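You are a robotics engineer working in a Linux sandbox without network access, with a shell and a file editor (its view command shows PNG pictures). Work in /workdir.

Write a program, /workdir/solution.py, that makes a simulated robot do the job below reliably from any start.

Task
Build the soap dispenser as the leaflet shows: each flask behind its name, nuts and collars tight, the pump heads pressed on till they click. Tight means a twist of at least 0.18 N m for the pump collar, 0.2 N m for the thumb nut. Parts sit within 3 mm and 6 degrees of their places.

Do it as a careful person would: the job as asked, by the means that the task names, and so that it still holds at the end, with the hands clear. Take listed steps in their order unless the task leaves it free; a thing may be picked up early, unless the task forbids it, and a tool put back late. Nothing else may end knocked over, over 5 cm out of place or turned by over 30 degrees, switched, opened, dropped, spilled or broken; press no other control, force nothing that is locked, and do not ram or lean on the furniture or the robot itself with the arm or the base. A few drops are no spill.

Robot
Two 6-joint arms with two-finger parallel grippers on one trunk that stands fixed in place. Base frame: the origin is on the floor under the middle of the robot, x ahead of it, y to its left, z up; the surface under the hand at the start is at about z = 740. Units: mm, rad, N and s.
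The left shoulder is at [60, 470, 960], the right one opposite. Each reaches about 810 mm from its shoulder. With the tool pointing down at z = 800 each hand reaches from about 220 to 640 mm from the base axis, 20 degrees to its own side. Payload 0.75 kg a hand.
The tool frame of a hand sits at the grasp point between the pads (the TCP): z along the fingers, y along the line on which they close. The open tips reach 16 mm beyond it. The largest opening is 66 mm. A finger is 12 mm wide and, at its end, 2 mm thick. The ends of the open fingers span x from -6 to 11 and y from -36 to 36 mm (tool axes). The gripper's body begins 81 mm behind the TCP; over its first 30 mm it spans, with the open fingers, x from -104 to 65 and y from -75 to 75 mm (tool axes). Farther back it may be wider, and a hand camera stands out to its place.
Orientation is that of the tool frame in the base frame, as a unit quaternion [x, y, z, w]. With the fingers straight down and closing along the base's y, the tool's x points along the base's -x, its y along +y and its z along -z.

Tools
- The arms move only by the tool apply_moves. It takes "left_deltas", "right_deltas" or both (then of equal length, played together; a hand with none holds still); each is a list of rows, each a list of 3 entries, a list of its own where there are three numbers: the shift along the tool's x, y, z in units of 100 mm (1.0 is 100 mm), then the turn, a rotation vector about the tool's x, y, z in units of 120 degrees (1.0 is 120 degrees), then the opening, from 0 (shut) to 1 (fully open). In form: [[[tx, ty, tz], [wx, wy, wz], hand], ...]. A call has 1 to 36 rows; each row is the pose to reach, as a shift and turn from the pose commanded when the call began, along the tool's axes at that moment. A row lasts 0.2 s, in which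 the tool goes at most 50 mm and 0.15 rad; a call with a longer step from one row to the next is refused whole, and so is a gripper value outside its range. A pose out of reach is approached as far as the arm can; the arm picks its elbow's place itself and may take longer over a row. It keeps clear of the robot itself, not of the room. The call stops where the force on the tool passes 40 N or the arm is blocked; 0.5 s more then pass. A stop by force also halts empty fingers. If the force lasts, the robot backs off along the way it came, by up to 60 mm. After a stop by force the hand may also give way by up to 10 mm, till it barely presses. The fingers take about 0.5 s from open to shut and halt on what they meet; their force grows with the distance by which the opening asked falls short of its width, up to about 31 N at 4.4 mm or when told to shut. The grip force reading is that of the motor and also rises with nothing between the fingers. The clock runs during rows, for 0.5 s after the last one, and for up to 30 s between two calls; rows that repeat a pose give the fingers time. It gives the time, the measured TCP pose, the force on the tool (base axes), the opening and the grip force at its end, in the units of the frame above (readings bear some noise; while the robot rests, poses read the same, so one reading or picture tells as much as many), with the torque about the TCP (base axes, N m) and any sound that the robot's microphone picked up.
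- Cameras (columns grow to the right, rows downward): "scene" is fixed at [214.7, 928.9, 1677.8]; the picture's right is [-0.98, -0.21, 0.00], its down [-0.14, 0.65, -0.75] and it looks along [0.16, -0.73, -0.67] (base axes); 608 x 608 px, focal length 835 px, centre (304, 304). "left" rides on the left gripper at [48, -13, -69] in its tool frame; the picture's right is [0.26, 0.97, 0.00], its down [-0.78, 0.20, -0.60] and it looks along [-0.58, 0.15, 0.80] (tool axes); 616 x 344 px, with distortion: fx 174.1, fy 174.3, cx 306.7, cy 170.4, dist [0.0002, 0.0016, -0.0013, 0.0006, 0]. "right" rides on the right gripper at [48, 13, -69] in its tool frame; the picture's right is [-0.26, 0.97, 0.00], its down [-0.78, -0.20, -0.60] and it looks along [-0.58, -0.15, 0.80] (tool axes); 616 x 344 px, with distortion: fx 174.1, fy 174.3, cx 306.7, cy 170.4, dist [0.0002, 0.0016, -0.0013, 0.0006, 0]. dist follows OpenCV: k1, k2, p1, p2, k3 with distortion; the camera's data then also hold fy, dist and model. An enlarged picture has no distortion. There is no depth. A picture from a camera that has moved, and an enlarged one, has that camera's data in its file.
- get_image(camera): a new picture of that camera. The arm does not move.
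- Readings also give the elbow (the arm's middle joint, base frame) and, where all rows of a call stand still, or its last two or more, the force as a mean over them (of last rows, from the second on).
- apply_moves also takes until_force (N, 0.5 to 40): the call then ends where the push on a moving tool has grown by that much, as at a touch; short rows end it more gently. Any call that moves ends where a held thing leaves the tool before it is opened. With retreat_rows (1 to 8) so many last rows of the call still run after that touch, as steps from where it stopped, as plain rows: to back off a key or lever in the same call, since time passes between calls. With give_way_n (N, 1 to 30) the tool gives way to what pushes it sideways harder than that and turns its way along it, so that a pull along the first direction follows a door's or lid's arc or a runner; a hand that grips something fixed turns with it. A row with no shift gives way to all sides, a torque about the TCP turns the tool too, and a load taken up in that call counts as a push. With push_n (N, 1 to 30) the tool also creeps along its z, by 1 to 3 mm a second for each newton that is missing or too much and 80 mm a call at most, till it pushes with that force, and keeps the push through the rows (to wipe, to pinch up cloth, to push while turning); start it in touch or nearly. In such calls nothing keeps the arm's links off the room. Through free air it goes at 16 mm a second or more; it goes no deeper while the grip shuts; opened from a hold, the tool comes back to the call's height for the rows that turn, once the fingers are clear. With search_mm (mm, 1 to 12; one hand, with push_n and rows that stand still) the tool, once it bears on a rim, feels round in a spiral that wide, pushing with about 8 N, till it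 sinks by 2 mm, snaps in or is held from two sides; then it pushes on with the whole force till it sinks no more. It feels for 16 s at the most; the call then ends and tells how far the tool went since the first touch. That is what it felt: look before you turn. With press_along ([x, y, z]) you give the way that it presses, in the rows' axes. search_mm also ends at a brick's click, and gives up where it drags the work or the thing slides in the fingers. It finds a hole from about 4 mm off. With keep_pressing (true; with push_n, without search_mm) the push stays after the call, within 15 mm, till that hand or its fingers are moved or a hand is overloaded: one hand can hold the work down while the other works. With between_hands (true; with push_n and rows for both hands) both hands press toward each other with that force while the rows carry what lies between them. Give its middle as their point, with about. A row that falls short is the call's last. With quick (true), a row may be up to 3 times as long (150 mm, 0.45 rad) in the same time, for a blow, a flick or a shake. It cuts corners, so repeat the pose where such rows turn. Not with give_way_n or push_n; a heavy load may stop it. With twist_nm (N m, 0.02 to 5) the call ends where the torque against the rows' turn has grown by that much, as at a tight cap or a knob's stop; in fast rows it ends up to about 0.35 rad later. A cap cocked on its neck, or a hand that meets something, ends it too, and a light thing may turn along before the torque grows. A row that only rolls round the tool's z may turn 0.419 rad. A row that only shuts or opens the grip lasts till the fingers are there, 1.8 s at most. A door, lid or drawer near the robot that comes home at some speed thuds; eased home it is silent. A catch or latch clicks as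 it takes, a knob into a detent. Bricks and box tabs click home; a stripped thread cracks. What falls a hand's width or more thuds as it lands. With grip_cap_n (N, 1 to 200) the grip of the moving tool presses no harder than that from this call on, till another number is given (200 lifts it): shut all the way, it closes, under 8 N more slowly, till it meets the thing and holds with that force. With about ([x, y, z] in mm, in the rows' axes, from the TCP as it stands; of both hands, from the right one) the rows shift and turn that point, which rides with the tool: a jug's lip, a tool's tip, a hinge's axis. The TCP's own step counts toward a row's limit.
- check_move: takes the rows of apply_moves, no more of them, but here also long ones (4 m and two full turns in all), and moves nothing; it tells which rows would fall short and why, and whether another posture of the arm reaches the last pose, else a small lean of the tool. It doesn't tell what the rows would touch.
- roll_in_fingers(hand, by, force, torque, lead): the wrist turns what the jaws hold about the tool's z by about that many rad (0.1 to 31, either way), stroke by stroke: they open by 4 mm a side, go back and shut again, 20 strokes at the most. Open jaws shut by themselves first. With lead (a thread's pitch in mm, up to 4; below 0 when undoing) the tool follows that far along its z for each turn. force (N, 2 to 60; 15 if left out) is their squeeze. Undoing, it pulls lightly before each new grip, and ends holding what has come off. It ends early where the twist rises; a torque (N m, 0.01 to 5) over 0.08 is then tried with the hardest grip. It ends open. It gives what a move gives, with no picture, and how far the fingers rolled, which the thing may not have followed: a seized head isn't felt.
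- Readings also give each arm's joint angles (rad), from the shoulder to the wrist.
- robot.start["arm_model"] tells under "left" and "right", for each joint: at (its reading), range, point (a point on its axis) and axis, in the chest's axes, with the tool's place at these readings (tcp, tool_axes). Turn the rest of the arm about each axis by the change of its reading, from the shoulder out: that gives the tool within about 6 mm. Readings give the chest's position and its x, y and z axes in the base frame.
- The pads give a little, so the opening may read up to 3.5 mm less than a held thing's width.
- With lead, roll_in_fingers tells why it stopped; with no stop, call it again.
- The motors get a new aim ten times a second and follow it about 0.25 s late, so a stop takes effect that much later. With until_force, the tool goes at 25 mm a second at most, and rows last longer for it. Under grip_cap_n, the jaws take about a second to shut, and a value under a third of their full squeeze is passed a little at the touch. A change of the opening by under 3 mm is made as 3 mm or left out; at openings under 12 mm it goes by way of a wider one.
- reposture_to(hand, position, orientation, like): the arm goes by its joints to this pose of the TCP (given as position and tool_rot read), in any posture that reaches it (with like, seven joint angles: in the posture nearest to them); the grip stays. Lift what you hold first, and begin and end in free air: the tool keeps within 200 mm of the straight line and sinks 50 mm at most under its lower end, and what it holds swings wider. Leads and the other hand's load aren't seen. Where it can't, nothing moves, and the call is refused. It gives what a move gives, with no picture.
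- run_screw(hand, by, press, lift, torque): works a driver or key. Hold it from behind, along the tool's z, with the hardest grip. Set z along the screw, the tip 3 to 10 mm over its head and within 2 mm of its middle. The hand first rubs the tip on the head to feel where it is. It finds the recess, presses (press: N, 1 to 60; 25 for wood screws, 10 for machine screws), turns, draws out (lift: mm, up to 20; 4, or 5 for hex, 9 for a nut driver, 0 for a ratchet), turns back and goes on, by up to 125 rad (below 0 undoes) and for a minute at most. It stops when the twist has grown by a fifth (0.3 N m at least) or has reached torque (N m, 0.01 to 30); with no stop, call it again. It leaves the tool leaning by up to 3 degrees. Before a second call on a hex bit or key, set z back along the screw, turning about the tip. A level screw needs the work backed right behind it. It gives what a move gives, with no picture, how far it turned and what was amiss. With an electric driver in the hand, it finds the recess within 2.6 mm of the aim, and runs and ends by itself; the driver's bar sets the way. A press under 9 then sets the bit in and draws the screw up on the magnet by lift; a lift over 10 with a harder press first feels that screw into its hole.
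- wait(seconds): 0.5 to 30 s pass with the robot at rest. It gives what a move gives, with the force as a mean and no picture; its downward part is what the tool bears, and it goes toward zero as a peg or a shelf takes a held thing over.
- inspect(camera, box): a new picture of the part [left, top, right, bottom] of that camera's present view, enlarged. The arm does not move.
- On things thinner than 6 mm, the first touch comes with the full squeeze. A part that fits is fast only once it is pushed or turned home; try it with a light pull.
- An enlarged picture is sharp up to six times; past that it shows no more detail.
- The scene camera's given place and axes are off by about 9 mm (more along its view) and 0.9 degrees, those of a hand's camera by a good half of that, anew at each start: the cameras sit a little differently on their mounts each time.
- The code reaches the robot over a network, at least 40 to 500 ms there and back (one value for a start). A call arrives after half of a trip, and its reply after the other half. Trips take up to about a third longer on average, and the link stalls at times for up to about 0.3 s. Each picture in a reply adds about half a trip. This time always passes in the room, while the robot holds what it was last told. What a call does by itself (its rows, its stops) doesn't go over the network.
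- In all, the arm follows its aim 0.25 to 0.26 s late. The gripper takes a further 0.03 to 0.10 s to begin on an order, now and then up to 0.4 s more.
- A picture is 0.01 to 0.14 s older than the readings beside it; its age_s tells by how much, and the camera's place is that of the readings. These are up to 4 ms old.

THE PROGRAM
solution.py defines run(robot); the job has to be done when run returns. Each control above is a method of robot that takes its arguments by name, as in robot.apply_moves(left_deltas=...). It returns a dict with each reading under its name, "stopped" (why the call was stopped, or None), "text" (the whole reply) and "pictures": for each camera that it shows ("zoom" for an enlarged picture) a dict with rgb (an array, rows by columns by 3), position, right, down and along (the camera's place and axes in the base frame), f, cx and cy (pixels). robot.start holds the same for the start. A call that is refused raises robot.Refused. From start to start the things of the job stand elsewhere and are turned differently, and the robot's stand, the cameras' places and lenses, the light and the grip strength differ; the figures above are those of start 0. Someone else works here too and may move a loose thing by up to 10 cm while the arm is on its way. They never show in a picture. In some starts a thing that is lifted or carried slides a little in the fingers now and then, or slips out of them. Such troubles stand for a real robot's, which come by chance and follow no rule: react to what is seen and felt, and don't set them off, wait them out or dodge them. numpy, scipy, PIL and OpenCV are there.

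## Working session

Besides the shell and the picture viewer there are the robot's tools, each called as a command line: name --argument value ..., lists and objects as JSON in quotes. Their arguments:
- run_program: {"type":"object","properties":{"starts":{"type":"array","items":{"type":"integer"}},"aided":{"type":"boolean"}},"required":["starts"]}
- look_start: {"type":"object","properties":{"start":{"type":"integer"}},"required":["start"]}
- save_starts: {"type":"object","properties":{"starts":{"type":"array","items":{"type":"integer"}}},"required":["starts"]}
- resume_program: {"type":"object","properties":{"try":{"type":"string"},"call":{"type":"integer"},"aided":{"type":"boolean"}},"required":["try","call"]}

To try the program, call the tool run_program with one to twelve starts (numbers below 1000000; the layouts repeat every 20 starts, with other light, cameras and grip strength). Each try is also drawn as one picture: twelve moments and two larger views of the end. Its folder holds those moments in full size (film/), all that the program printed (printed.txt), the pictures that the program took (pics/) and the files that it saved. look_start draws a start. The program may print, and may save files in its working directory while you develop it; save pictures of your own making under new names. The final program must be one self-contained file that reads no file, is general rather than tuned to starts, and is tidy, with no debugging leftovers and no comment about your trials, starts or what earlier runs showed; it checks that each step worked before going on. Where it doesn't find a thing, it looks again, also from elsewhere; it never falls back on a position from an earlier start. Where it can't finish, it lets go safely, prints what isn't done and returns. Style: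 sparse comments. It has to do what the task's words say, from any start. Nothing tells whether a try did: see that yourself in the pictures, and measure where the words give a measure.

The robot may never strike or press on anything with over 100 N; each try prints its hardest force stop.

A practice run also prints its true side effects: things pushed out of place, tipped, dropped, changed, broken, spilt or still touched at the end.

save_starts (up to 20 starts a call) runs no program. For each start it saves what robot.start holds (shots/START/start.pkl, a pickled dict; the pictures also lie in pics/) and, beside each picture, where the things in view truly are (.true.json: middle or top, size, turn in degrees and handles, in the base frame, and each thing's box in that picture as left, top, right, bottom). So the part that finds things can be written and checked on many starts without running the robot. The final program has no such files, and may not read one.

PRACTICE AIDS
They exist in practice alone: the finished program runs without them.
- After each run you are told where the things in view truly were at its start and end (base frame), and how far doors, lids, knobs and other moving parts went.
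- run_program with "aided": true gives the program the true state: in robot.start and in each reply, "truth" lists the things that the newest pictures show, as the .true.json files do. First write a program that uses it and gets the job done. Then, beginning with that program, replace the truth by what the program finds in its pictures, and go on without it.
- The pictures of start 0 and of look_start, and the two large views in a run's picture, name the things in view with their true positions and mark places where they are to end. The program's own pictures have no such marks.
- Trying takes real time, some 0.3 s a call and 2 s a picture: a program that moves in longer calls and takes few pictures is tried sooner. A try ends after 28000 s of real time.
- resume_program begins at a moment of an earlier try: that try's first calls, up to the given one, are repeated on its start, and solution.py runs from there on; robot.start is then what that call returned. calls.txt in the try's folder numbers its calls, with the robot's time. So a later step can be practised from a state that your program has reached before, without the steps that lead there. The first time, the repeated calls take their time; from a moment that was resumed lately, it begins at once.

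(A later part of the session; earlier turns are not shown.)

```bash
cd /workdir && wc -l src/*.py w/dv.py && ls runs | tail -20
```

```text
  219 src/10_geom.py
  172 src/20_parts.py
  149 src/30_vision.py
  244 src/40_arm.py
  198 src/50_scene.py
  131 src/60_plan.py
  315 src/70_work.py
  133 src/80_job.py
  117 w/dv.py
 1678 total
011_start39
012_start21
013_start23
013_start27
013_start29
013_start31
013_start32
013_start38
013_start39
014_start21
015_start21
015_start27
015_start32
016_start21
017_start0
017_start12
017_start13
017_start16
017_start4
017_start6
```

```bash
cd /workdir && cat src/10_geom.py src/20_parts.py
```

```text
"""Builds the soap dispenser. Lengths are in mm, angles in rad.

Poses are in the board's frame unless said otherwise: its origin lies on the floor under the middle
pocket, x points from the tray to the flasks, y to the left and z up.
"""
import cv2
import numpy as np
from scipy.spatial import ConvexHull
from scipy.spatial.transform import Rotation

rad, deg, norm, inv = np.radians, np.degrees, np.linalg.norm, np.linalg.inv
UP = np.array([0.0, 0.0, 1.0])


class Trouble(Exception):
    """A step did not work."""


# Poses

def rot(v):
    return Rotation.from_rotvec(v).as_matrix()


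def rotvec(R):
    return Rotation.from_matrix(R).as_rotvec()


def rot_y(a):
    c, s = np.cos(a), np.sin(a)
    return np.array([[c, 0, s], [0, 1, 0], [-s, 0, c]])


def rot_z(a):
    c, s = np.cos(a), np.sin(a)
    return np.array([[c, -s, 0], [s, c, 0], [0, 0, 1]])


def pose(p=(0, 0, 0), R=np.eye(3)):
    T = np.eye(4)
    T[:3, :3], T[:3, 3] = R, p
    return T


def upright(x, y, z, yaw=0.0):
    x, y, z, yaw = np.broadcast_arrays(x, y, z, yaw)
    return twist(np.stack([x, y, z, 0 * yaw, 0 * yaw, yaw], -1))


def raised(T, dz):
    return pose(dz * UP) @ T


def apply(T, P):
    if T.ndim > 2:
        return P @ T[:, :3, :3].transpose(0, 2, 1) + T[:, None, :3, 3]
    return np.asarray(P, float) @ T[:3, :3].T + T[:3, 3]


def twist(x):
    x = np.array(x, float)
    T = np.tile(np.eye(4), x.shape[:-1] + (1, 1))
    T[..., :3, :3], T[..., :3, 3] = rot(x[..., 3:]), x[..., :3]
    return T


def untwist(T):
    return np.r_[T[:3, 3], rotvec(T[:3, :3])]


def about(point, motion):
    return pose(point) @ motion @ pose(-np.asarray(point, float))


def blend(A, B, s):
    turn = rot(s * rotvec(B[:3, :3] @ A[:3, :3].T))
    return pose(A[:3, 3] + s * (B[:3, 3] - A[:3, 3]), turn @ A[:3, :3])


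def yaw_of(T):
    return np.arctan2(T[1, 0] - T[0, 1], T[0, 0] + T[1, 1])


def azimuth_of(H):
    return np.arctan2(-H[0, 1], H[1, 1])


def lean_of(T):
    return np.arccos(np.clip(T[2, 2], -1, 1))


def wrap(a, period=2 * np.pi):
    return (a + period / 2) % period - period / 2


def grid(*axes):
    return np.array(np.meshgrid(*axes, indexing='ij'), float).reshape(len(axes), -1).T


def span(reach, step):
    return np.arange(-int(reach / step), int(reach / step) + 1) * step


# Shapes

class Shape:
    """A rigid thing: convex solids that hide and collide, and the edges that a camera sees."""

    def __init__(self, step):
        self.step = step
        self.solids, self.marks, self.cones = [], [], []

    def spread(self, length):
        n = max(2, int(length / self.step + 0.37))
        return (np.arange(n) + 0.5) / n

    def line(self, a, b):
        a, b = np.asarray(a, float), np.asarray(b, float)
        s = self.spread(norm(b - a))[:, None]
        self.marks.append((a + s * (b - a), np.tile((b - a) / len(s), (len(s), 1)), np.arange(len(s))))

    def frame(self, x0, x1, y0, y1, z, cut=0.0):
        for x in (x0, x1):
            self.line((x, y0 + cut, z), (x, y1 - cut, z))
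        for y in (y0, y1):
            self.line((x0 + cut, y, z), (x1 - cut, y, z))

    def ring(self, r, z, x=0.0, y=0.0):
        a = 2 * np.pi * self.spread(max(2 * np.pi * r, 16 * self.step))
        c, s = r * np.cos(a), r * np.sin(a)
        steps = np.c_[-s, c, 0 * a] * 2 * np.pi / len(a)
        self.marks.append((np.c_[x + c, y + s, z + 0 * a], steps, np.arange(len(a))))

    def solid(self, corners):
        corners = np.asarray(corners, float)
        planes = np.unique(ConvexHull(corners).equations.round(5), axis=0)
        middle = (corners.min(0) + corners.max(0)) / 2
        self.solids.append((corners, planes, middle, norm(corners - middle, axis=1).max()))

    def block(self, x0, x1, y0, y1, z0, z1):
        self.solid(grid((x0, x1), (y0, y1), (z0, z1)))

    def box(self, x0, x1, y0, y1, z0, z1, solid=True):
        if solid:
            self.block(x0, x1, y0, y1, z0, z1)
        self.frame(x0, x1, y0, y1, z0)
        self.frame(x0, x1, y0, y1, z1)
        if z1 - z0 > 9:
            for x, y in grid((x0, x1), (y0, y1)):
                self.line((x, y, z0), (x, y, z1))

    def cone(self, r0, z0, r1, z1, x=0.0, y=0.0, solid=True, outline=True):
        if outline:
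            self.cones.append((r0, z0, r1, z1, x, y, self.spread(z1 - z0)))
        if solid:
            a = np.arange(16) * np.pi / 8
            self.solid(np.vstack([np.c_[x + r * np.cos(a), y + r * np.sin(a), z + 0 * a]
                                  for r, z in ((r0, z0), (r1, z1))]))

    def corners(self):
        return np.vstack([solid[0] for solid in self.solids])

    def edges(self, eye):
        """Edge points, the step along the edge at each, and each point's number on its edge."""
        marks = list(self.marks)
        for r0, z0, r1, z1, x, y, s in self.cones:
            at_eye = r0 + (r1 - r0) * (eye[2] - z0) / (z1 - z0)
            cos = at_eye / max(np.hypot(eye[0] - x, eye[1] - y), 1e-6)
            for side in (-1, 1) if abs(cos) < 0.95 else ():
                a = np.arctan2(eye[1] - y, eye[0] - x) + side * np.arccos(cos)
                p0 = np.array([x + r0 * np.cos(a), y + r0 * np.sin(a), z0])
                d = np.array([x + r1 * np.cos(a), y + r1 * np.sin(a), z1]) - p0
                marks.append((p0 + s[:, None] * d, np.tile(d / len(s), (len(s), 1)), np.arange(len(s))))
        return [np.concatenate(column) for column in zip(*marks)]

    def hides(self, eye, P, grow):
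        hidden = np.zeros(len(P), bool)
        D = P - eye
        length = np.einsum('ij,ij->i', D, D)
        for _, planes, middle, radius in self.solids:
            off = np.clip(D @ (middle - eye) / length, 0, 1)[:, None] * D + eye - middle
            near = np.flatnonzero((np.einsum('ij,ij->i', off, off) < (radius + grow + 1) ** 2) & ~hidden)
            if len(near):
                slope = D[near] @ planes[:, :3].T
                slope[np.abs(slope) < 1e-9] = 1e-9
                t = (grow - planes[:, 3] - planes[:, :3] @ eye) / slope
                hidden[near] = np.where(slope < 0, t, 0).max(1).clip(0) < np.where(slope > 0, t, 1).min(1).clip(None, 1)
        return hidden

    def skin(self, step):
        """Points spread over the solids' faces."""
        points = []
        for corners, *_ in self.solids:
            for a, b, c in corners[ConvexHull(corners).simplices]:
                n = int(max(norm(b - a), norm(c - a), norm(c - b)) / step * 2) + 2
                uv = grid(*[np.linspace(0, 1, n)] * 2)
                points.append(a + uv[uv.sum(1) < 1.001] @ [b - a, c - a])
        points = np.vstack([self.corners()] + points)
        return points[np.unique(np.round(points / step), axis=0, return_index=True)[1]]


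class Group:
    """Several shapes, each with its pose, seen as one."""

    def __init__(self, members):
        self.members = [(shape, T, inv(T)) for shape, T in members]

    def edges(self, eye):
        marks = []
        for shape, T, back in self.members:
            P, D, number = shape.edges(apply(back, eye))
            marks.append((apply(T, P), D @ T[:3, :3].T, number))
        return [np.concatenate(column) for column in zip(*marks)]

    def hides(self, eye, P, grow):
        hidden = np.zeros(len(P), bool)
        for shape, _, back in self.members:
            hidden[~hidden] = shape.hides(apply(back, eye), apply(back, P[~hidden]), grow)
        return hidden


TABLE_TOP, BOARD_TOP, PLATE_TOP, CRADLE_TOP = 740.0, 752.0, 764.0, 799.3
POST_TOP, STUD_TOP, NECK_TOP, INSERT_SEAT = 854.1, 872.1, 878.0, 778.4
BOARD_NEAR, BOARD_FAR, BOARD_SIDE = -240.3, 77.8, 338.8
POCKETS, STUDS, TRAY_X = (60.0, 0.0, -60.0), (110.1, -110.1), -59.05
FLASKS = ('shampoo flask', 'body wash flask', 'lotion flask')
YOKE_REST = upright(-205.3, 0, 764)
RACK_PLACES = [upright(34.9, y, 753.7) for y in (-190.3, -245.4, -300.4)]


def floor_at(x, y):
    return np.where((x > BOARD_NEAR) & (x < BOARD_FAR) & (np.abs(y) < BOARD_SIDE), BOARD_TOP, TABLE_TOP)


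def board_shape():
    s = Shape(4.0)
    s.box(BOARD_NEAR, BOARD_FAR, -BOARD_SIDE, BOARD_SIDE, TABLE_TOP, BOARD_TOP)
    return s


def blocks_shape():
    s = Shape(2.0)
    for y in (-85, 85):
        s.block(-229, -181.5, y - 5, y + 5, BOARD_TOP, PLATE_TOP)
    return s


def base_shape():
    s = Shape(2.0)
    s.box(-89.4, 38.4, -124.1, 124.1, BOARD_TOP, PLATE_TOP)
    for rail in ((-86.05, -81.3, -49.75, 49.75), (-36.8, -32.2, -49.75, 49.75),
                 (-80.0, -38.2, 86.3, 90.9), (-80.0, -38.2, -90.9, -86.3)):
        s.box(*rail, PLATE_TOP, 768.3)
    s.box(-26.5, 26.5, -89.9, 89.9, PLATE_TOP, CRADLE_TOP, solid=False)
    for m in (-1, 1):
        s.block(m * 23.05, m * 26.5, -89.9, 89.9, PLATE_TOP, CRADLE_TOP)
        s.block(-26.5, 26.5, m * 23.05, m * 36.95, PLATE_TOP, CRADLE_TOP)
        s.block(-26.5, 26.5, m * 83.05, m * 89.9, PLATE_TOP, CRADLE_TOP)
    for y in POCKETS:
        for z in (PLATE_TOP, CRADLE_TOP):
            s.frame(-23.05, 23.05, y - 23.05, y + 23.05, z)
    for y in STUDS:
        s.cone(5.97, PLATE_TOP, 5.97, POST_TOP, 0, y)
        s.cone(2.97, POST_TOP, 2.97, STUD_TOP - 1.2, 0, y)
        for r, z in ((5.97, PLATE_TOP), (5.97, POST_TOP), (2.0, STUD_TOP)):
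            s.ring(r, z, 0, y)
    return s


def rack_shape():
    s = Shape(2.0)
    s.box(17.2, 52.7, -330.15, -160.5, 850.8, 855.4)
    for y in (-330.15, -168.0):
        s.box(17.2, 52.7, y, y + 7.5, BOARD_TOP, 850.8)
    return s


def yoke_shape():
    s = Shape(1.5)
    s.box(-20.7, 20.7, -122.8, 122.8, 0, 5)
    for y in POCKETS:
        s.ring(13.3, 5, 0, y)
    for y in STUDS:
        s.ring(3.9, 5, 0, y)
    return s


def knurled_shape(radius, rim, bore, height, chamfer):
    s = Shape(0.8)
    s.cone(radius, 1, radius, height - chamfer)
    s.cone(rim, 0, rim, height, outline=False)
    for r, z in ((rim, height), (bore, height), (radius, 0.5)):
        s.ring(r, z)
    return s


def head_shape():
    s = Shape(0.8)
    for cone in ((9.3, 0, 9.3, 12.9), (12.44, 12.9, 12.44, 19.8), (12.44, 19.8, 11.04, 22)):
        s.cone(*cone)
    for r, z in ((9.3, 0), (12.44, 12.9), (11.04, 22)):
        s.ring(r, z)
    s.box(-33.35, -10, -3.16, 3.16, 14.5, 20.6)
    return s


def insert_shape():
    s = Shape(1.0)
    for cone in ((2.87, 0, 2.87, 63.4), (2.87, 63.4, 7.87, 70.6), (7.87, 70.6, 7.87, 99.6),
                 (6.95, 101.7, 6.95, 118.9), (3.35, 119.6, 3.35, 130.3)):
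        s.cone(*cone)
    s.cone(11.3, 99.6, 11.3, 101.7, outline=False)
    for r, z in ((11.3, 99.6), (11.3, 101.7), (6.95, 101.7), (6.5, 119.6), (2.66, 131)):
        s.ring(r, z)
    return s


def flask_shape():
    s = Shape(1.5)
    s.solid(np.r_[grid((-21.8, 21.8), (-19, 19), (0, 88.5)), grid((-19, 19), (-21.8, 21.8), (0, 88.5))])
    for x, y in grid((-18.8, 18.8), (-18.8, 18.8)):
        s.cone(3, 3, 3, 85.5, x, y, solid=False)
    s.frame(-21.1, 21.1, -21.1, 21.1, 0.7, 3)
    s.frame(-20.9, 20.9, -20.9, 20.9, 88.5, 3)
    s.cone(12, 92, 12, 114)
    s.ring(11.45, 114)
    s.ring(9.84, 114)
    for side in range(4):
        label = grid([21.82], (-17.6, 17.6), (44.5, 78.8))[[0, 1, 3, 2]] @ rot_z(side * np.pi / 2)
        for k in range(4):
            s.line(label[k], label[k - 1])
    return s


def tray_shape():
    s = Shape(1.5)
    s.block(-20.6, 20.6, -84.7, 84.7, 1.1, 17.3)
    for z in (1.1, 17.3):
        s.frame(-20.6, 20.6, -84.7, 84.7, z, 3)
    for x, y in grid((-17.6, 17.6), (-81.7, 81.7)):
        s.cone(3, 2, 3, 15.4, x, y, solid=False)
    return s


def finger_shape(side):
    """The shut finger on one side, in the hand's frame: the tool's, but centred on the tips."""
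    def inner(x, z):
        return np.array([x, side * 0.1 * (16 - z), z])

    def outer(x, y, z):
        return np.array([x, side * y, z])

    s = Shape(0.8)
    front, back, tip = inner(5.74, 16), inner(-4.3, 16), outer(5.74, 1.68, 16)
    heel, knuckle, palm, window = inner(-28.6, -52), outer(16.24, 24.9, -37), inner(16.5, -39), inner(-0.5, -1.7)
    s.solid([front, back, tip, heel, knuckle, palm, outer(-4.3, 1.68, 16), outer(-28.6, 24.9, -52),
             inner(10, -60), outer(10, 26, -60)])
    root = (17, -39), (22, -50), (22, -58), (16, -68), (16, -85), (-25, -85), (-28, -55)
    s.solid([inner(x, z) for x, z in root] + [outer(x, 27, z) for x, z in root])
    for a, b, part in ((front, back, 1), (back, heel, 0.92), (tip, knuckle, 0.9), (front, palm, 0.9),
                       (window, inner(-18.6, -52), 1), (window, inner(6.04, -35), 1)):
        s.line(a, a + part * (b - a))
    return s


def palm_shape():
    s = Shape(1.0)
    s.block(-28, 26, -76, 76, -104, -80)
    s.block(-32, 26, -26, 26, -215, -104)
    s.block(-107, -32, -24, 24, -135, -92)
    s.solid([(x, y, z) for x, z in ((38, -75), (52, -63), (64, -78), (52, -90), (24, -92)) for y in (-23, 23)])
    return s


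BOARD, BLOCKS, BASE, RACK = board_shape(), blocks_shape(), base_shape(), rack_shape()
SHAPES = {'tray': tray_shape(), 'flask': flask_shape(), 'yoke': yoke_shape(), 'head': head_shape(),
          'insert': insert_shape(), 'nut': knurled_shape(13.17, 12.68, 3.23, 13, 1),
          'collar': knurled_shape(16.7, 15.86, 7.46, 16, 2)}
LEAFLET_SKIN = grid(np.arange(125, 240, 3), span(300, 3), [1010])
FIXED_SKIN = np.vstack([BASE.skin(3.0), RACK.skin(3.0), BLOCKS.skin(3.0), LEAFLET_SKIN])
FINGERS = {side: finger_shape(side) for side in (-1, 1)}
FINGER_SKINS = {side: finger.skin(3.5) for side, finger in FINGERS.items()}
PALM_SKIN = palm_shape().skin(8.0)


def fingers(width):
    return Group([(finger, pose((0, side * width / 2, 0))) for side, finger in FINGERS.items()])


def hand_skin(width):
    return np.vstack([skin + (0, side * width / 2, 0) for side, skin in FINGER_SKINS.items()] + [PALM_SKIN])
```

```bash
cd /workdir && cat src/30_vision.py src/40_arm.py
```

```text
# Pictures

class View:
    """One undistorted picture with its edge strengths."""

    def __init__(self, picture):
        self.rgb = np.ascontiguousarray(picture['rgb'])
        self.f, self.centre = picture['f'], np.array([picture['cx'], picture['cy']]) - 0.5
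        self.size = np.array(self.rgb.shape[1::-1])
        self.read = pose(picture['position'], np.c_[picture['right'], picture['down'], picture['along']])
        self.read[:3, :3] = Rotation.from_matrix(self.read[:3, :3]).as_matrix()
        self.tone = cv2.GaussianBlur(self.rgb.astype(np.float32) + 45, (0, 0), 0.7)
        self.fields = {}

    def project(self, X):
        return X[..., :2] / np.maximum(X[..., 2:], 1.0) * self.f + self.centre

    def inside(self, uv, border=3):
        return np.all((uv >= border) & (uv < self.size - 1 - border), axis=-1)

    def outline(self, X, D, number, spacing):
        """Thins edge points (camera frame) to the spacing; gives their indices, pixels and normals."""
        uv = self.project(X)
        along = self.project(X + D) - uv
        step = norm(along, axis=1)
        stride = np.clip(np.round(spacing / np.maximum(step, 1e-3)), 1, 1000).astype(int)
        keep = np.flatnonzero((X[:, 2] > 15) & self.inside(uv) & (step > 0.02) & (number % stride == stride // 2))
        along = along[keep] / step[keep, None]
        return keep, uv[keep], np.c_[-along[:, 1], along[:, 0]]

    def crossings(self, uv, normal, reach):
        """Offsets and strengths of the edges that lie across each normal."""
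        s = np.arange(-reach - 2, reach + 3, dtype=np.float32)
        profile = 0
        for side in (-1.5, 0, 1.5):
            start = uv + side * np.c_[normal[:, 1], -normal[:, 0]]
            x, y = [(start[:, k, None] + s * normal[:, k, None]).astype(np.float32) for k in (0, 1)]
            profile = profile + cv2.remap(self.tone, x, y, cv2.INTER_LINEAR, borderMode=cv2.BORDER_REPLICATE)
        slope = (profile[:, 2:] - profile[:, :-2]) / 2
        g = np.sqrt(slope.mean(2) ** 2 + 2 * slope.var(2))
        a, b, c = g[:, :-2], g[:, 1:-1], g[:, 2:]
        strength = b / profile[:, 2:-2].mean(2)
        peak = (b > a) & (b >= c) & (strength > 0.011)
        offset = s[2:-2] + 0.5 * (a - c) / np.minimum(a - 2 * b + c, -1e-9) * peak
        return offset, strength * peak

    def field(self, blur):
        """Edge evidence for eight directions, spread by blur pixels."""
        if blur not in self.fields:
            gx, gy = [cv2.Sobel(np.log(self.tone), -1, *d, scale=0.125) for d in ((1, 0), (0, 1))]
            xx, yy, xy = (gx * gx).mean(2), (gy * gy).mean(2), (gx * gy).mean(2)
            angle = 0.5 * np.arctan2(2 * xy, xx - yy)
            strength = np.clip((np.sqrt(xx + yy) - 0.008) / 0.03, 0, 1)
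            layers = []
            for k in range(8):
                e = strength * np.maximum(np.cos(2 * angle - k * np.pi / 4), 0) ** 4
                e = cv2.GaussianBlur(e, (0, 0), blur) - 0.8 * cv2.GaussianBlur(e, (0, 0), 3 * blur + 2)
                layers.append(np.minimum(e * max(1, 0.8 * blur), 0.6))
            self.fields[blur] = np.array(layers, np.float32)
        return self.fields[blur]


def seen_edges(shape, T, others):
    """The shape's edge points that a camera sees; T and the poses in others are in its frame."""
    eye = inv(T)[:3, 3]
    P, D, number = shape.edges(eye)
    keep = np.flatnonzero(~shape.hides(eye, P, -0.25))
    for other, place, grow in others:
        back = inv(place)
        keep = keep[~other.hides(back[:3, 3], apply(back @ T, P[keep]), grow)]
    return P[keep], D[keep], number[keep]


def rate(view, shape, T, others, candidates, blur, points=250):
    """How well the edges seen at T fit the picture at each of the candidate poses."""
    P, D, number = seen_edges(shape, T, others)
    keep = view.outline(apply(T, P), D @ T[:3, :3].T, number, 2.0)[0]
    if len(keep) < 6:
        return np.zeros(len(candidates))
    keep = keep[np.linspace(0, len(keep) - 1, min(points, len(keep))).astype(int)]
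    P, D, field = P[keep].astype(np.float32), D[keep].astype(np.float32), view.field(blur)
    scores = []
    for k in range(0, len(candidates), 1000):
        C = candidates[k:k + 1000].astype(np.float32)
        R = C[:, :3, :3].transpose(0, 2, 1)
        X = P @ R + C[:, None, :3, 3]
        uv = view.project(X)
        along = view.project(X + D @ R) - uv
        layer = np.round(np.arctan2(along[..., 0], -along[..., 1]) * 8 / np.pi).astype(int) % 8
        ok = view.inside(uv, 1) & (X[..., 2] > 15)
        u, v = np.moveaxis(np.where(ok[..., None], uv + 0.5, 0).astype(int), 2, 0)
        scores.append((field[layer, v, u] * ok).mean(1))
    return np.concatenate(scores)


class Fit:
    """A pose in the camera's frame, with the share and count of edge points found and the uncertainty."""

    def __init__(self, T, share, count, cov):
        self.T, self.share, self.count, self.cov = T, share, count, cov


def fit(views, shape, T, others, frame, spread, reaches, prior=None):
    """Moves the shape onto the pictures' edges.

    The six degrees of freedom are those of frame; spread gives their deviations or covariance about prior.
    reaches are the search distances in turn, in pixels of the whole picture.
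    """
    to_frame = inv(frame)
    prior = T if prior is None else prior
    stiff = inv(spread if np.ndim(spread) == 2 else np.diag(np.square(spread)))
    for turn, reach in enumerate(reaches):
        if turn % 3 == 0:
            P, D, number = seen_edges(shape, T, others)
        X = apply(T, P)
        sets, taken = [], np.zeros(len(P), bool)
        for view in sorted(views, key=lambda v: -v.f):
            keep, uv, normal = view.outline(X, D @ T[:3, :3].T, number, 4.0)
            fresh = ~taken[keep]
            taken |= view.inside(view.project(X), 8)
            if fresh.any():
                wide = max(reach * view.f / 175, 1.6)
                sets.append((view, P[keep[fresh]], uv[fresh], normal[fresh], wide,
                             *view.crossings(uv[fresh], normal[fresh], int(wide + 1.5))))
        if not sets:
            return Fit(T, 0.0, 0, inv(stiff))
        for narrow in (0.7, 0.5, 0.4, 0.33):
            H, b = stiff.copy(), -stiff @ untwist(to_frame @ T @ inv(prior) @ frame)
            found = total = 0
            for view, points, uv, normal, wide, offset, strength in sets:
                X = apply(T, points)
                scale = view.f / X[:, 2]
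                miss = offset - np.einsum('ij,ij->i', view.project(X) - uv, normal)[:, None]
                floor = np.hypot(0.5, 0.12 * scale)
                window = np.maximum(wide * narrow, floor)[:, None]
                merit = np.sqrt(np.minimum(strength, 0.1) * 10) * np.exp(-0.5 * (miss / window) ** 2)
                best = np.arange(len(X)), merit.argmax(1)
                miss, weight = miss[best], merit[best] / (8 * floor ** 2)
                g = np.c_[normal, -np.einsum('ij,ij->i', normal, X[:, :2]) / X[:, 2]] * scale[:, None]
                g = g @ frame[:3, :3]
                J = np.c_[g, np.cross(apply(to_frame, X), g)]
                H += J.T @ (J * weight[:, None])
                b += J.T @ (weight * miss)
                found += np.sum((weight > 0) & (np.abs(miss) < 2 * floor))
                total += len(X)
            T = frame @ twist(np.linalg.solve(H, b)) @ to_frame @ T
    return Fit(T, found / total, found, inv(H))


# Arms

UPPER_ARM, ELBOW_OFFSET, FOREARM, TOOL = 300.0, 59.55, 300.0, 199.75
LOW_LIMITS = np.array([-2.9, -1.6, 0.5, -2.8, 0.22, -2.9])
HIGH_LIMITS = np.array([2.9, 1.16, 2.7, 2.8, 2.1, 2.9])
STIFFNESS = 1000 * np.array([100, 220, 230, 50, 85, 15])
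HAND_IN_TOOL = twist([2.7, -0.1, 0.5, 0, rad(-0.35), 0])
FULL_WIDTH = 66.0
PIVOT = (0, 0, 800)


def aim(point, azimuth, tilt, anchor=(0, 0, 0)):
    """The hand with anchor at point, its fingers tilted from straight down toward azimuth."""
    return pose(point, rot_z(azimuth) @ rot_y(np.pi - tilt)) @ pose(-np.asarray(anchor, float))


class Chain:
    """An arm's kinematics in the robot's base frame."""

    def __init__(self, side):
        self.sign = 1 if side == 'right' else -1
        self.shoulder = np.array([60.0, -470.0 * self.sign, 960.0])

    def forward(self, q):
        R = rot_z(self.sign * q[0]) @ rot_y(q[1])
        wrist = self.shoulder + R @ (ELBOW_OFFSET, 0, UPPER_ARM) + R @ rot_y(q[2]) @ (0, 0, FOREARM)
        R = R @ rot_y(q[2]) @ rot_z(self.sign * q[3]) @ rot_y(q[4]) @ rot_z(self.sign * q[5])
        return pose(wrist + TOOL * R[:, 2], R)

    def inverse(self, T):
        """The joints for one pose or many; a pose out of reach gives a straight elbow."""
        x, y, z = np.moveaxis(T[..., :3, 3] - TOOL * T[..., :3, 2] - self.shoulder, -1, 0)
        upper, slant = np.hypot(UPPER_ARM, ELBOW_OFFSET), np.arctan2(ELBOW_OFFSET, UPPER_ARM)
        bend = np.arccos(np.clip((x * x + y * y + z * z - upper ** 2 - FOREARM ** 2) / (2 * upper * FOREARM), -1, 1))
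        waist = np.arctan2(y, x)
        lift = np.arctan2(np.hypot(x, y), z) - np.arctan2(FOREARM * np.sin(bend), upper + FOREARM * np.cos(bend))
        forearm = Rotation.from_euler('ZY', np.stack([waist, lift + bend], -1)).as_matrix()
        M = np.swapaxes(forearm, -1, -2) @ T[..., :3, :3]
        return np.stack([self.sign * waist, lift - slant, bend + slant,
                         self.sign * np.arctan2(M[..., 1, 2], M[..., 0, 2]), np.arccos(M[..., 2, 2].clip(-1, 1)),
                         self.sign * np.arctan2(M[..., 2, 1], -M[..., 2, 0])], -1)


class Calibration:
    """Kalman filter for where the hand truly is on the board, given the joint readings.

    Its state: the board's pose, lasting joint offsets, and joint errors that hold only nearby.
    """
    NEARBY = rad([0.08, 0.1, 0.1, 0.25, 0.25, 0.25])

    def __init__(self, chain, board):
        self.chain, self.start, self.last = chain, inv(board), None
        self.state = np.zeros(18)
        self.cov = np.diag(np.r_[40, 40, 3, rad([0.4, 0.4, 6, 1.5, 1.5, 1.5, 2.5, 2.5, 2.5]), self.NEARBY] ** 2)

    def base(self, state):
        return about(PIVOT, twist(state[:6])) @ self.start

    def hand(self, q, state=None):
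        state = self.state if state is None else state
        return self.base(state) @ self.chain.forward(q + state[6:12] + state[12:]) @ HAND_IN_TOOL

    def joints(self, H):
        return self.chain.inverse(inv(self.base(self.state)) @ H @ inv(HAND_IN_TOOL)) - self.state[6:12] - self.state[12:]

    def loosen(self, shift):
        """Allows for the board having slid."""
        self.cov[[0, 1, 5], [0, 1, 5]] += np.array([shift, shift, shift / 300]) ** 2

    def slopes(self, q, state, H):
        back = inv(H)
        miss = untwist(back @ self.hand(q, state))
        return miss, np.array([untwist(back @ self.hand(q, state + d)) - miss for d in 1e-5 * np.eye(18)]).T / 1e-5

    def carried(self, q):
        """The state and its covariance after a move to q."""
        kept = 0.0 if self.last is None else 0.9 * np.exp(-np.abs(q - self.last).max() / 0.5)
        fade = np.r_[np.ones(12), np.full(6, kept)]
        renewed = np.diag(np.r_[np.zeros(12), (1 - kept ** 2) * self.NEARBY ** 2])
        return self.state * fade, self.cov * np.outer(fade, fade) + renewed

    def spread(self, q):
        """The covariance of the hand's pose, in its own frame."""
        J = self.slopes(q, self.state, self.hand(q))[1]
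        return J @ self.carried(q)[1] @ J.T

    def update(self, q, H, cov):
        """Takes in a seen hand pose, whose covariance is in the hand's frame."""
        before, P = self.carried(q)
        state = before
        for _ in range(3):
            miss, J = self.slopes(q, state, H)
            gain = P @ J.T @ inv(J @ P @ J.T + cov)
            state = before - gain @ (miss + J @ (before - state))
        self.state, self.cov, self.last = state, P - gain @ J @ P, q.copy()


class Arm:
    """One arm. held is the thing in its fingers and load that thing's pose in the hand's frame."""

    def __init__(self, robot, side):
        self.robot, self.side, self.chain = robot, side, Chain(side)
        self.clicked = False
        self.note(robot.start)
        self.command, self.opening = self.q.copy(), FULL_WIDTH
        self.held = self.load = None
        self.calibration = Calibration(self.chain, pose((520, 40, 0)))
        self.size = np.array(robot.start['pictures'][side]['rgb'].shape[1::-1], float)
        self.lens = self.picture()
        self.mount = inv(self.chain.forward(self.q) @ HAND_IN_TOOL) @ self.lens.read

    def note(self, reply):
        self.reply = reply
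        T = pose(reply[self.side + '_position'], Rotation.from_quat(reply[self.side + '_tool_rot']).as_matrix())
        self.q = self.chain.inverse(T)
        self.width = reply[self.side + '_grip_width']
        self.clicked |= any('snap' in line or 'click' in line for line in reply['text'].split('\n') if line.startswith('heard'))

    @property
    def hand(self):
        return self.calibration.hand(self.q)

    @property
    def camera(self):
        return self.hand @ self.mount

    def play(self, path, openings=None, **options):
        """Runs a row for each set of joints, or several for a long step; False if a twist ended it."""
        poses, grips = [self.chain.forward(self.command)], []
        for q, self.opening in zip(path, openings or [self.opening] * len(path)):
            last, T = poses[-1], self.chain.forward(q)
            step = untwist(inv(last) @ T)
            n = int(max(norm(step[:3]) / 49, norm(step[3:]) / 0.147)) + 1
            poses += [blend(last, T, (k + 1) / n) for k in range(n)]
            grips += [float(self.opening / FULL_WIDTH)] * n
        for k in range(0, len(grips), 36):
            steps = [untwist(inv(poses[k]) @ T) for T in poses[k + 1:k + 37]]
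            rows = [[(s[:3] / 100).tolist(), (s[3:] / rad(120)).tolist(), grip] for s, grip in zip(steps, grips[k:])]
            self.note(self.robot.apply_moves(**{self.side + '_deltas': rows}, **options))
            if self.reply['stopped'] or 'out of reach' in self.reply['text']:
                self.command = self.q.copy()
                if 'twist_nm' in options:
                    return False
                raise Trouble(f'the {self.side} arm was stopped: {self.reply["text"]}')
        self.command = np.array(path[-1])
        return True

    def lead(self, q, heading):
        """What to command beyond q against friction and sag, for joints heading one way or the other."""
        wrist = apply(self.chain.forward(q), (0, 0, -TOOL))
        load = norm((wrist - self.chain.shoulder)[:2]) / 560
        return rad(heading * (0.22, 0.15 + 0.4 * load, 0.25, 0.05, 0.1, 0.35) - np.array([0, load - 0.45, -0.15, 0, 0.4, 0]))

    def rows(self, waypoints, speed=40.0, turn=0.12):
        """Commands that lead through the joint waypoints with at most this shift and turn a row."""
        fine = np.vstack([np.linspace(a, b, 12)[1:] for a, b in zip([self.q, *waypoints], waypoints)])
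        fine = np.vstack([self.q, fine])
        poses = [self.chain.forward(q) for q in fine]
        steps = np.array([untwist(inv(a) @ b) for a, b in zip(poses, poses[1:])])
        time = np.r_[0, np.cumsum(np.maximum(norm(steps[:, :3], axis=1) / speed, norm(steps[:, 3:], axis=1) / turn))]
        path = np.array([np.interp(np.linspace(0, time[-1], int(time[-1]) + 2), time, joint) for joint in fine.T]).T
        heading, rows = np.zeros(6), []
        for before, q in zip(path, path[1:]):
            heading = np.clip(heading + (q - before) / rad(0.25), -1, 1)
            rows.append(q + self.lead(q, heading))
        return rows

    def move(self, waypoints, speed=40.0, turn=0.12, **options):
        return self.play(self.rows(waypoints, speed, turn), **options)

    def joints(self, H):
        """The joints for a hand pose, which is drawn toward the shoulder where it is out of reach."""
        shoulder = apply(self.calibration.base(self.calibration.state), self.chain.shoulder)
        back = (shoulder - apply(H, (0, 0, -TOOL))) * (1, 1, 0)
        for step in range(0, 300, 3):
            q = self.calibration.joints(pose(step * back / norm(back)) @ H)
            if q[2] >= LOW_LIMITS[2]:
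                break
        return q.clip(LOW_LIMITS, HIGH_LIMITS)

    def line(self, A, B):
        """Joint waypoints from just after hand pose A straight to B."""
        n = int(norm((B - A)[:3, 3]) / 25) + 1
        return [self.joints(blend(A, B, (k + 1) / n)) for k in range(n)]

    def arc(self, H, axis, angle):
        """Joint waypoints that swing hand pose H round an upright axis."""
        return [self.joints(about(axis, upright(0, 0, 0, a)) @ H) for a in np.linspace(0, angle, int(abs(angle) / 0.1) + 2)[1:]]

    def nudge(self, *motions):
        """Moves the command by each motion in turn; the arm follows such small steps most truly."""
        base, T = self.calibration.base(self.calibration.state), self.chain.forward(self.command)
        self.play([self.chain.inverse(inv(base) @ motion @ base @ T) for motion in motions])

    def shift(self, *offsets):
        self.nudge(*map(pose, offsets))

    def turn_to(self, H, point, down=0.0):
        """Turns the hand about the upright through a point of its frame until it heads like H."""
        for _ in range(5):
            miss = rotvec(H[:3, :3] @ self.hand[:3, :3].T)[2]
            if abs(miss) < rad(0.3):
                break
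            self.nudge(about(apply(self.hand, point), upright(0, 0, -down, miss)))

    def strain(self, point, force):
        """How far the joints' command has to lead them to push with this force at a point of the hand."""
        moved = np.array([apply(self.calibration.hand(self.q + d), point) for d in 1e-5 * np.eye(6)])
        return (moved - apply(self.hand, point)) / 1e-5 @ force / STIFFNESS

    def outward(self):
        """The level direction from the shoulder to the hand."""
        d = (self.hand[:3, 3] - apply(self.calibration.base(self.calibration.state), self.chain.shoulder)) * (1, 1, 0)
        return d / norm(d)

    def lower(self, point, goal, above=2.5):
        """Brings a point of the hand's frame down to just above the goal; gives what is left."""
        for _ in range(16):
            error = apply(self.hand, point) - goal
            if error[2] < above:
                break
            self.shift(np.r_[-0.7 * error[:2], -np.clip(0.45 * (error[2] - above + 2), 1.5, 12)])
        return apply(self.hand, point) - goal

    def relax(self):
        """Commands the pose that the arm is in, so that it presses on nothing."""
        self.play([self.q + self.lead(self.q, np.array([0, 0.5, 0, 0, 0, 0]))])

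    def grip(self, opening):
        self.play([self.command], [opening])

    def picture(self, points=None, margin=8.0):
        """The whole view, or the part of it that shows the points."""
        low, high = np.zeros(2), self.size
        if points is not None:
            X = apply(inv(self.camera), points)
            uv, pad = self.lens.project(X), margin * self.lens.f / X[:, 2:].clip(40)
            a, b = np.clip((uv - pad).min(0), low, high), np.clip((uv + pad).max(0), low, high)
            size = high * np.clip(((b - a) / high).max(), 1 / 6, 1)
            low = np.clip((a + b - size) / 2, 0, high - size)
            high = low + size
        return View(self.robot.inspect(camera=self.side, box=[int(v) for v in np.r_[low, high]])['pictures']['zoom'])
```

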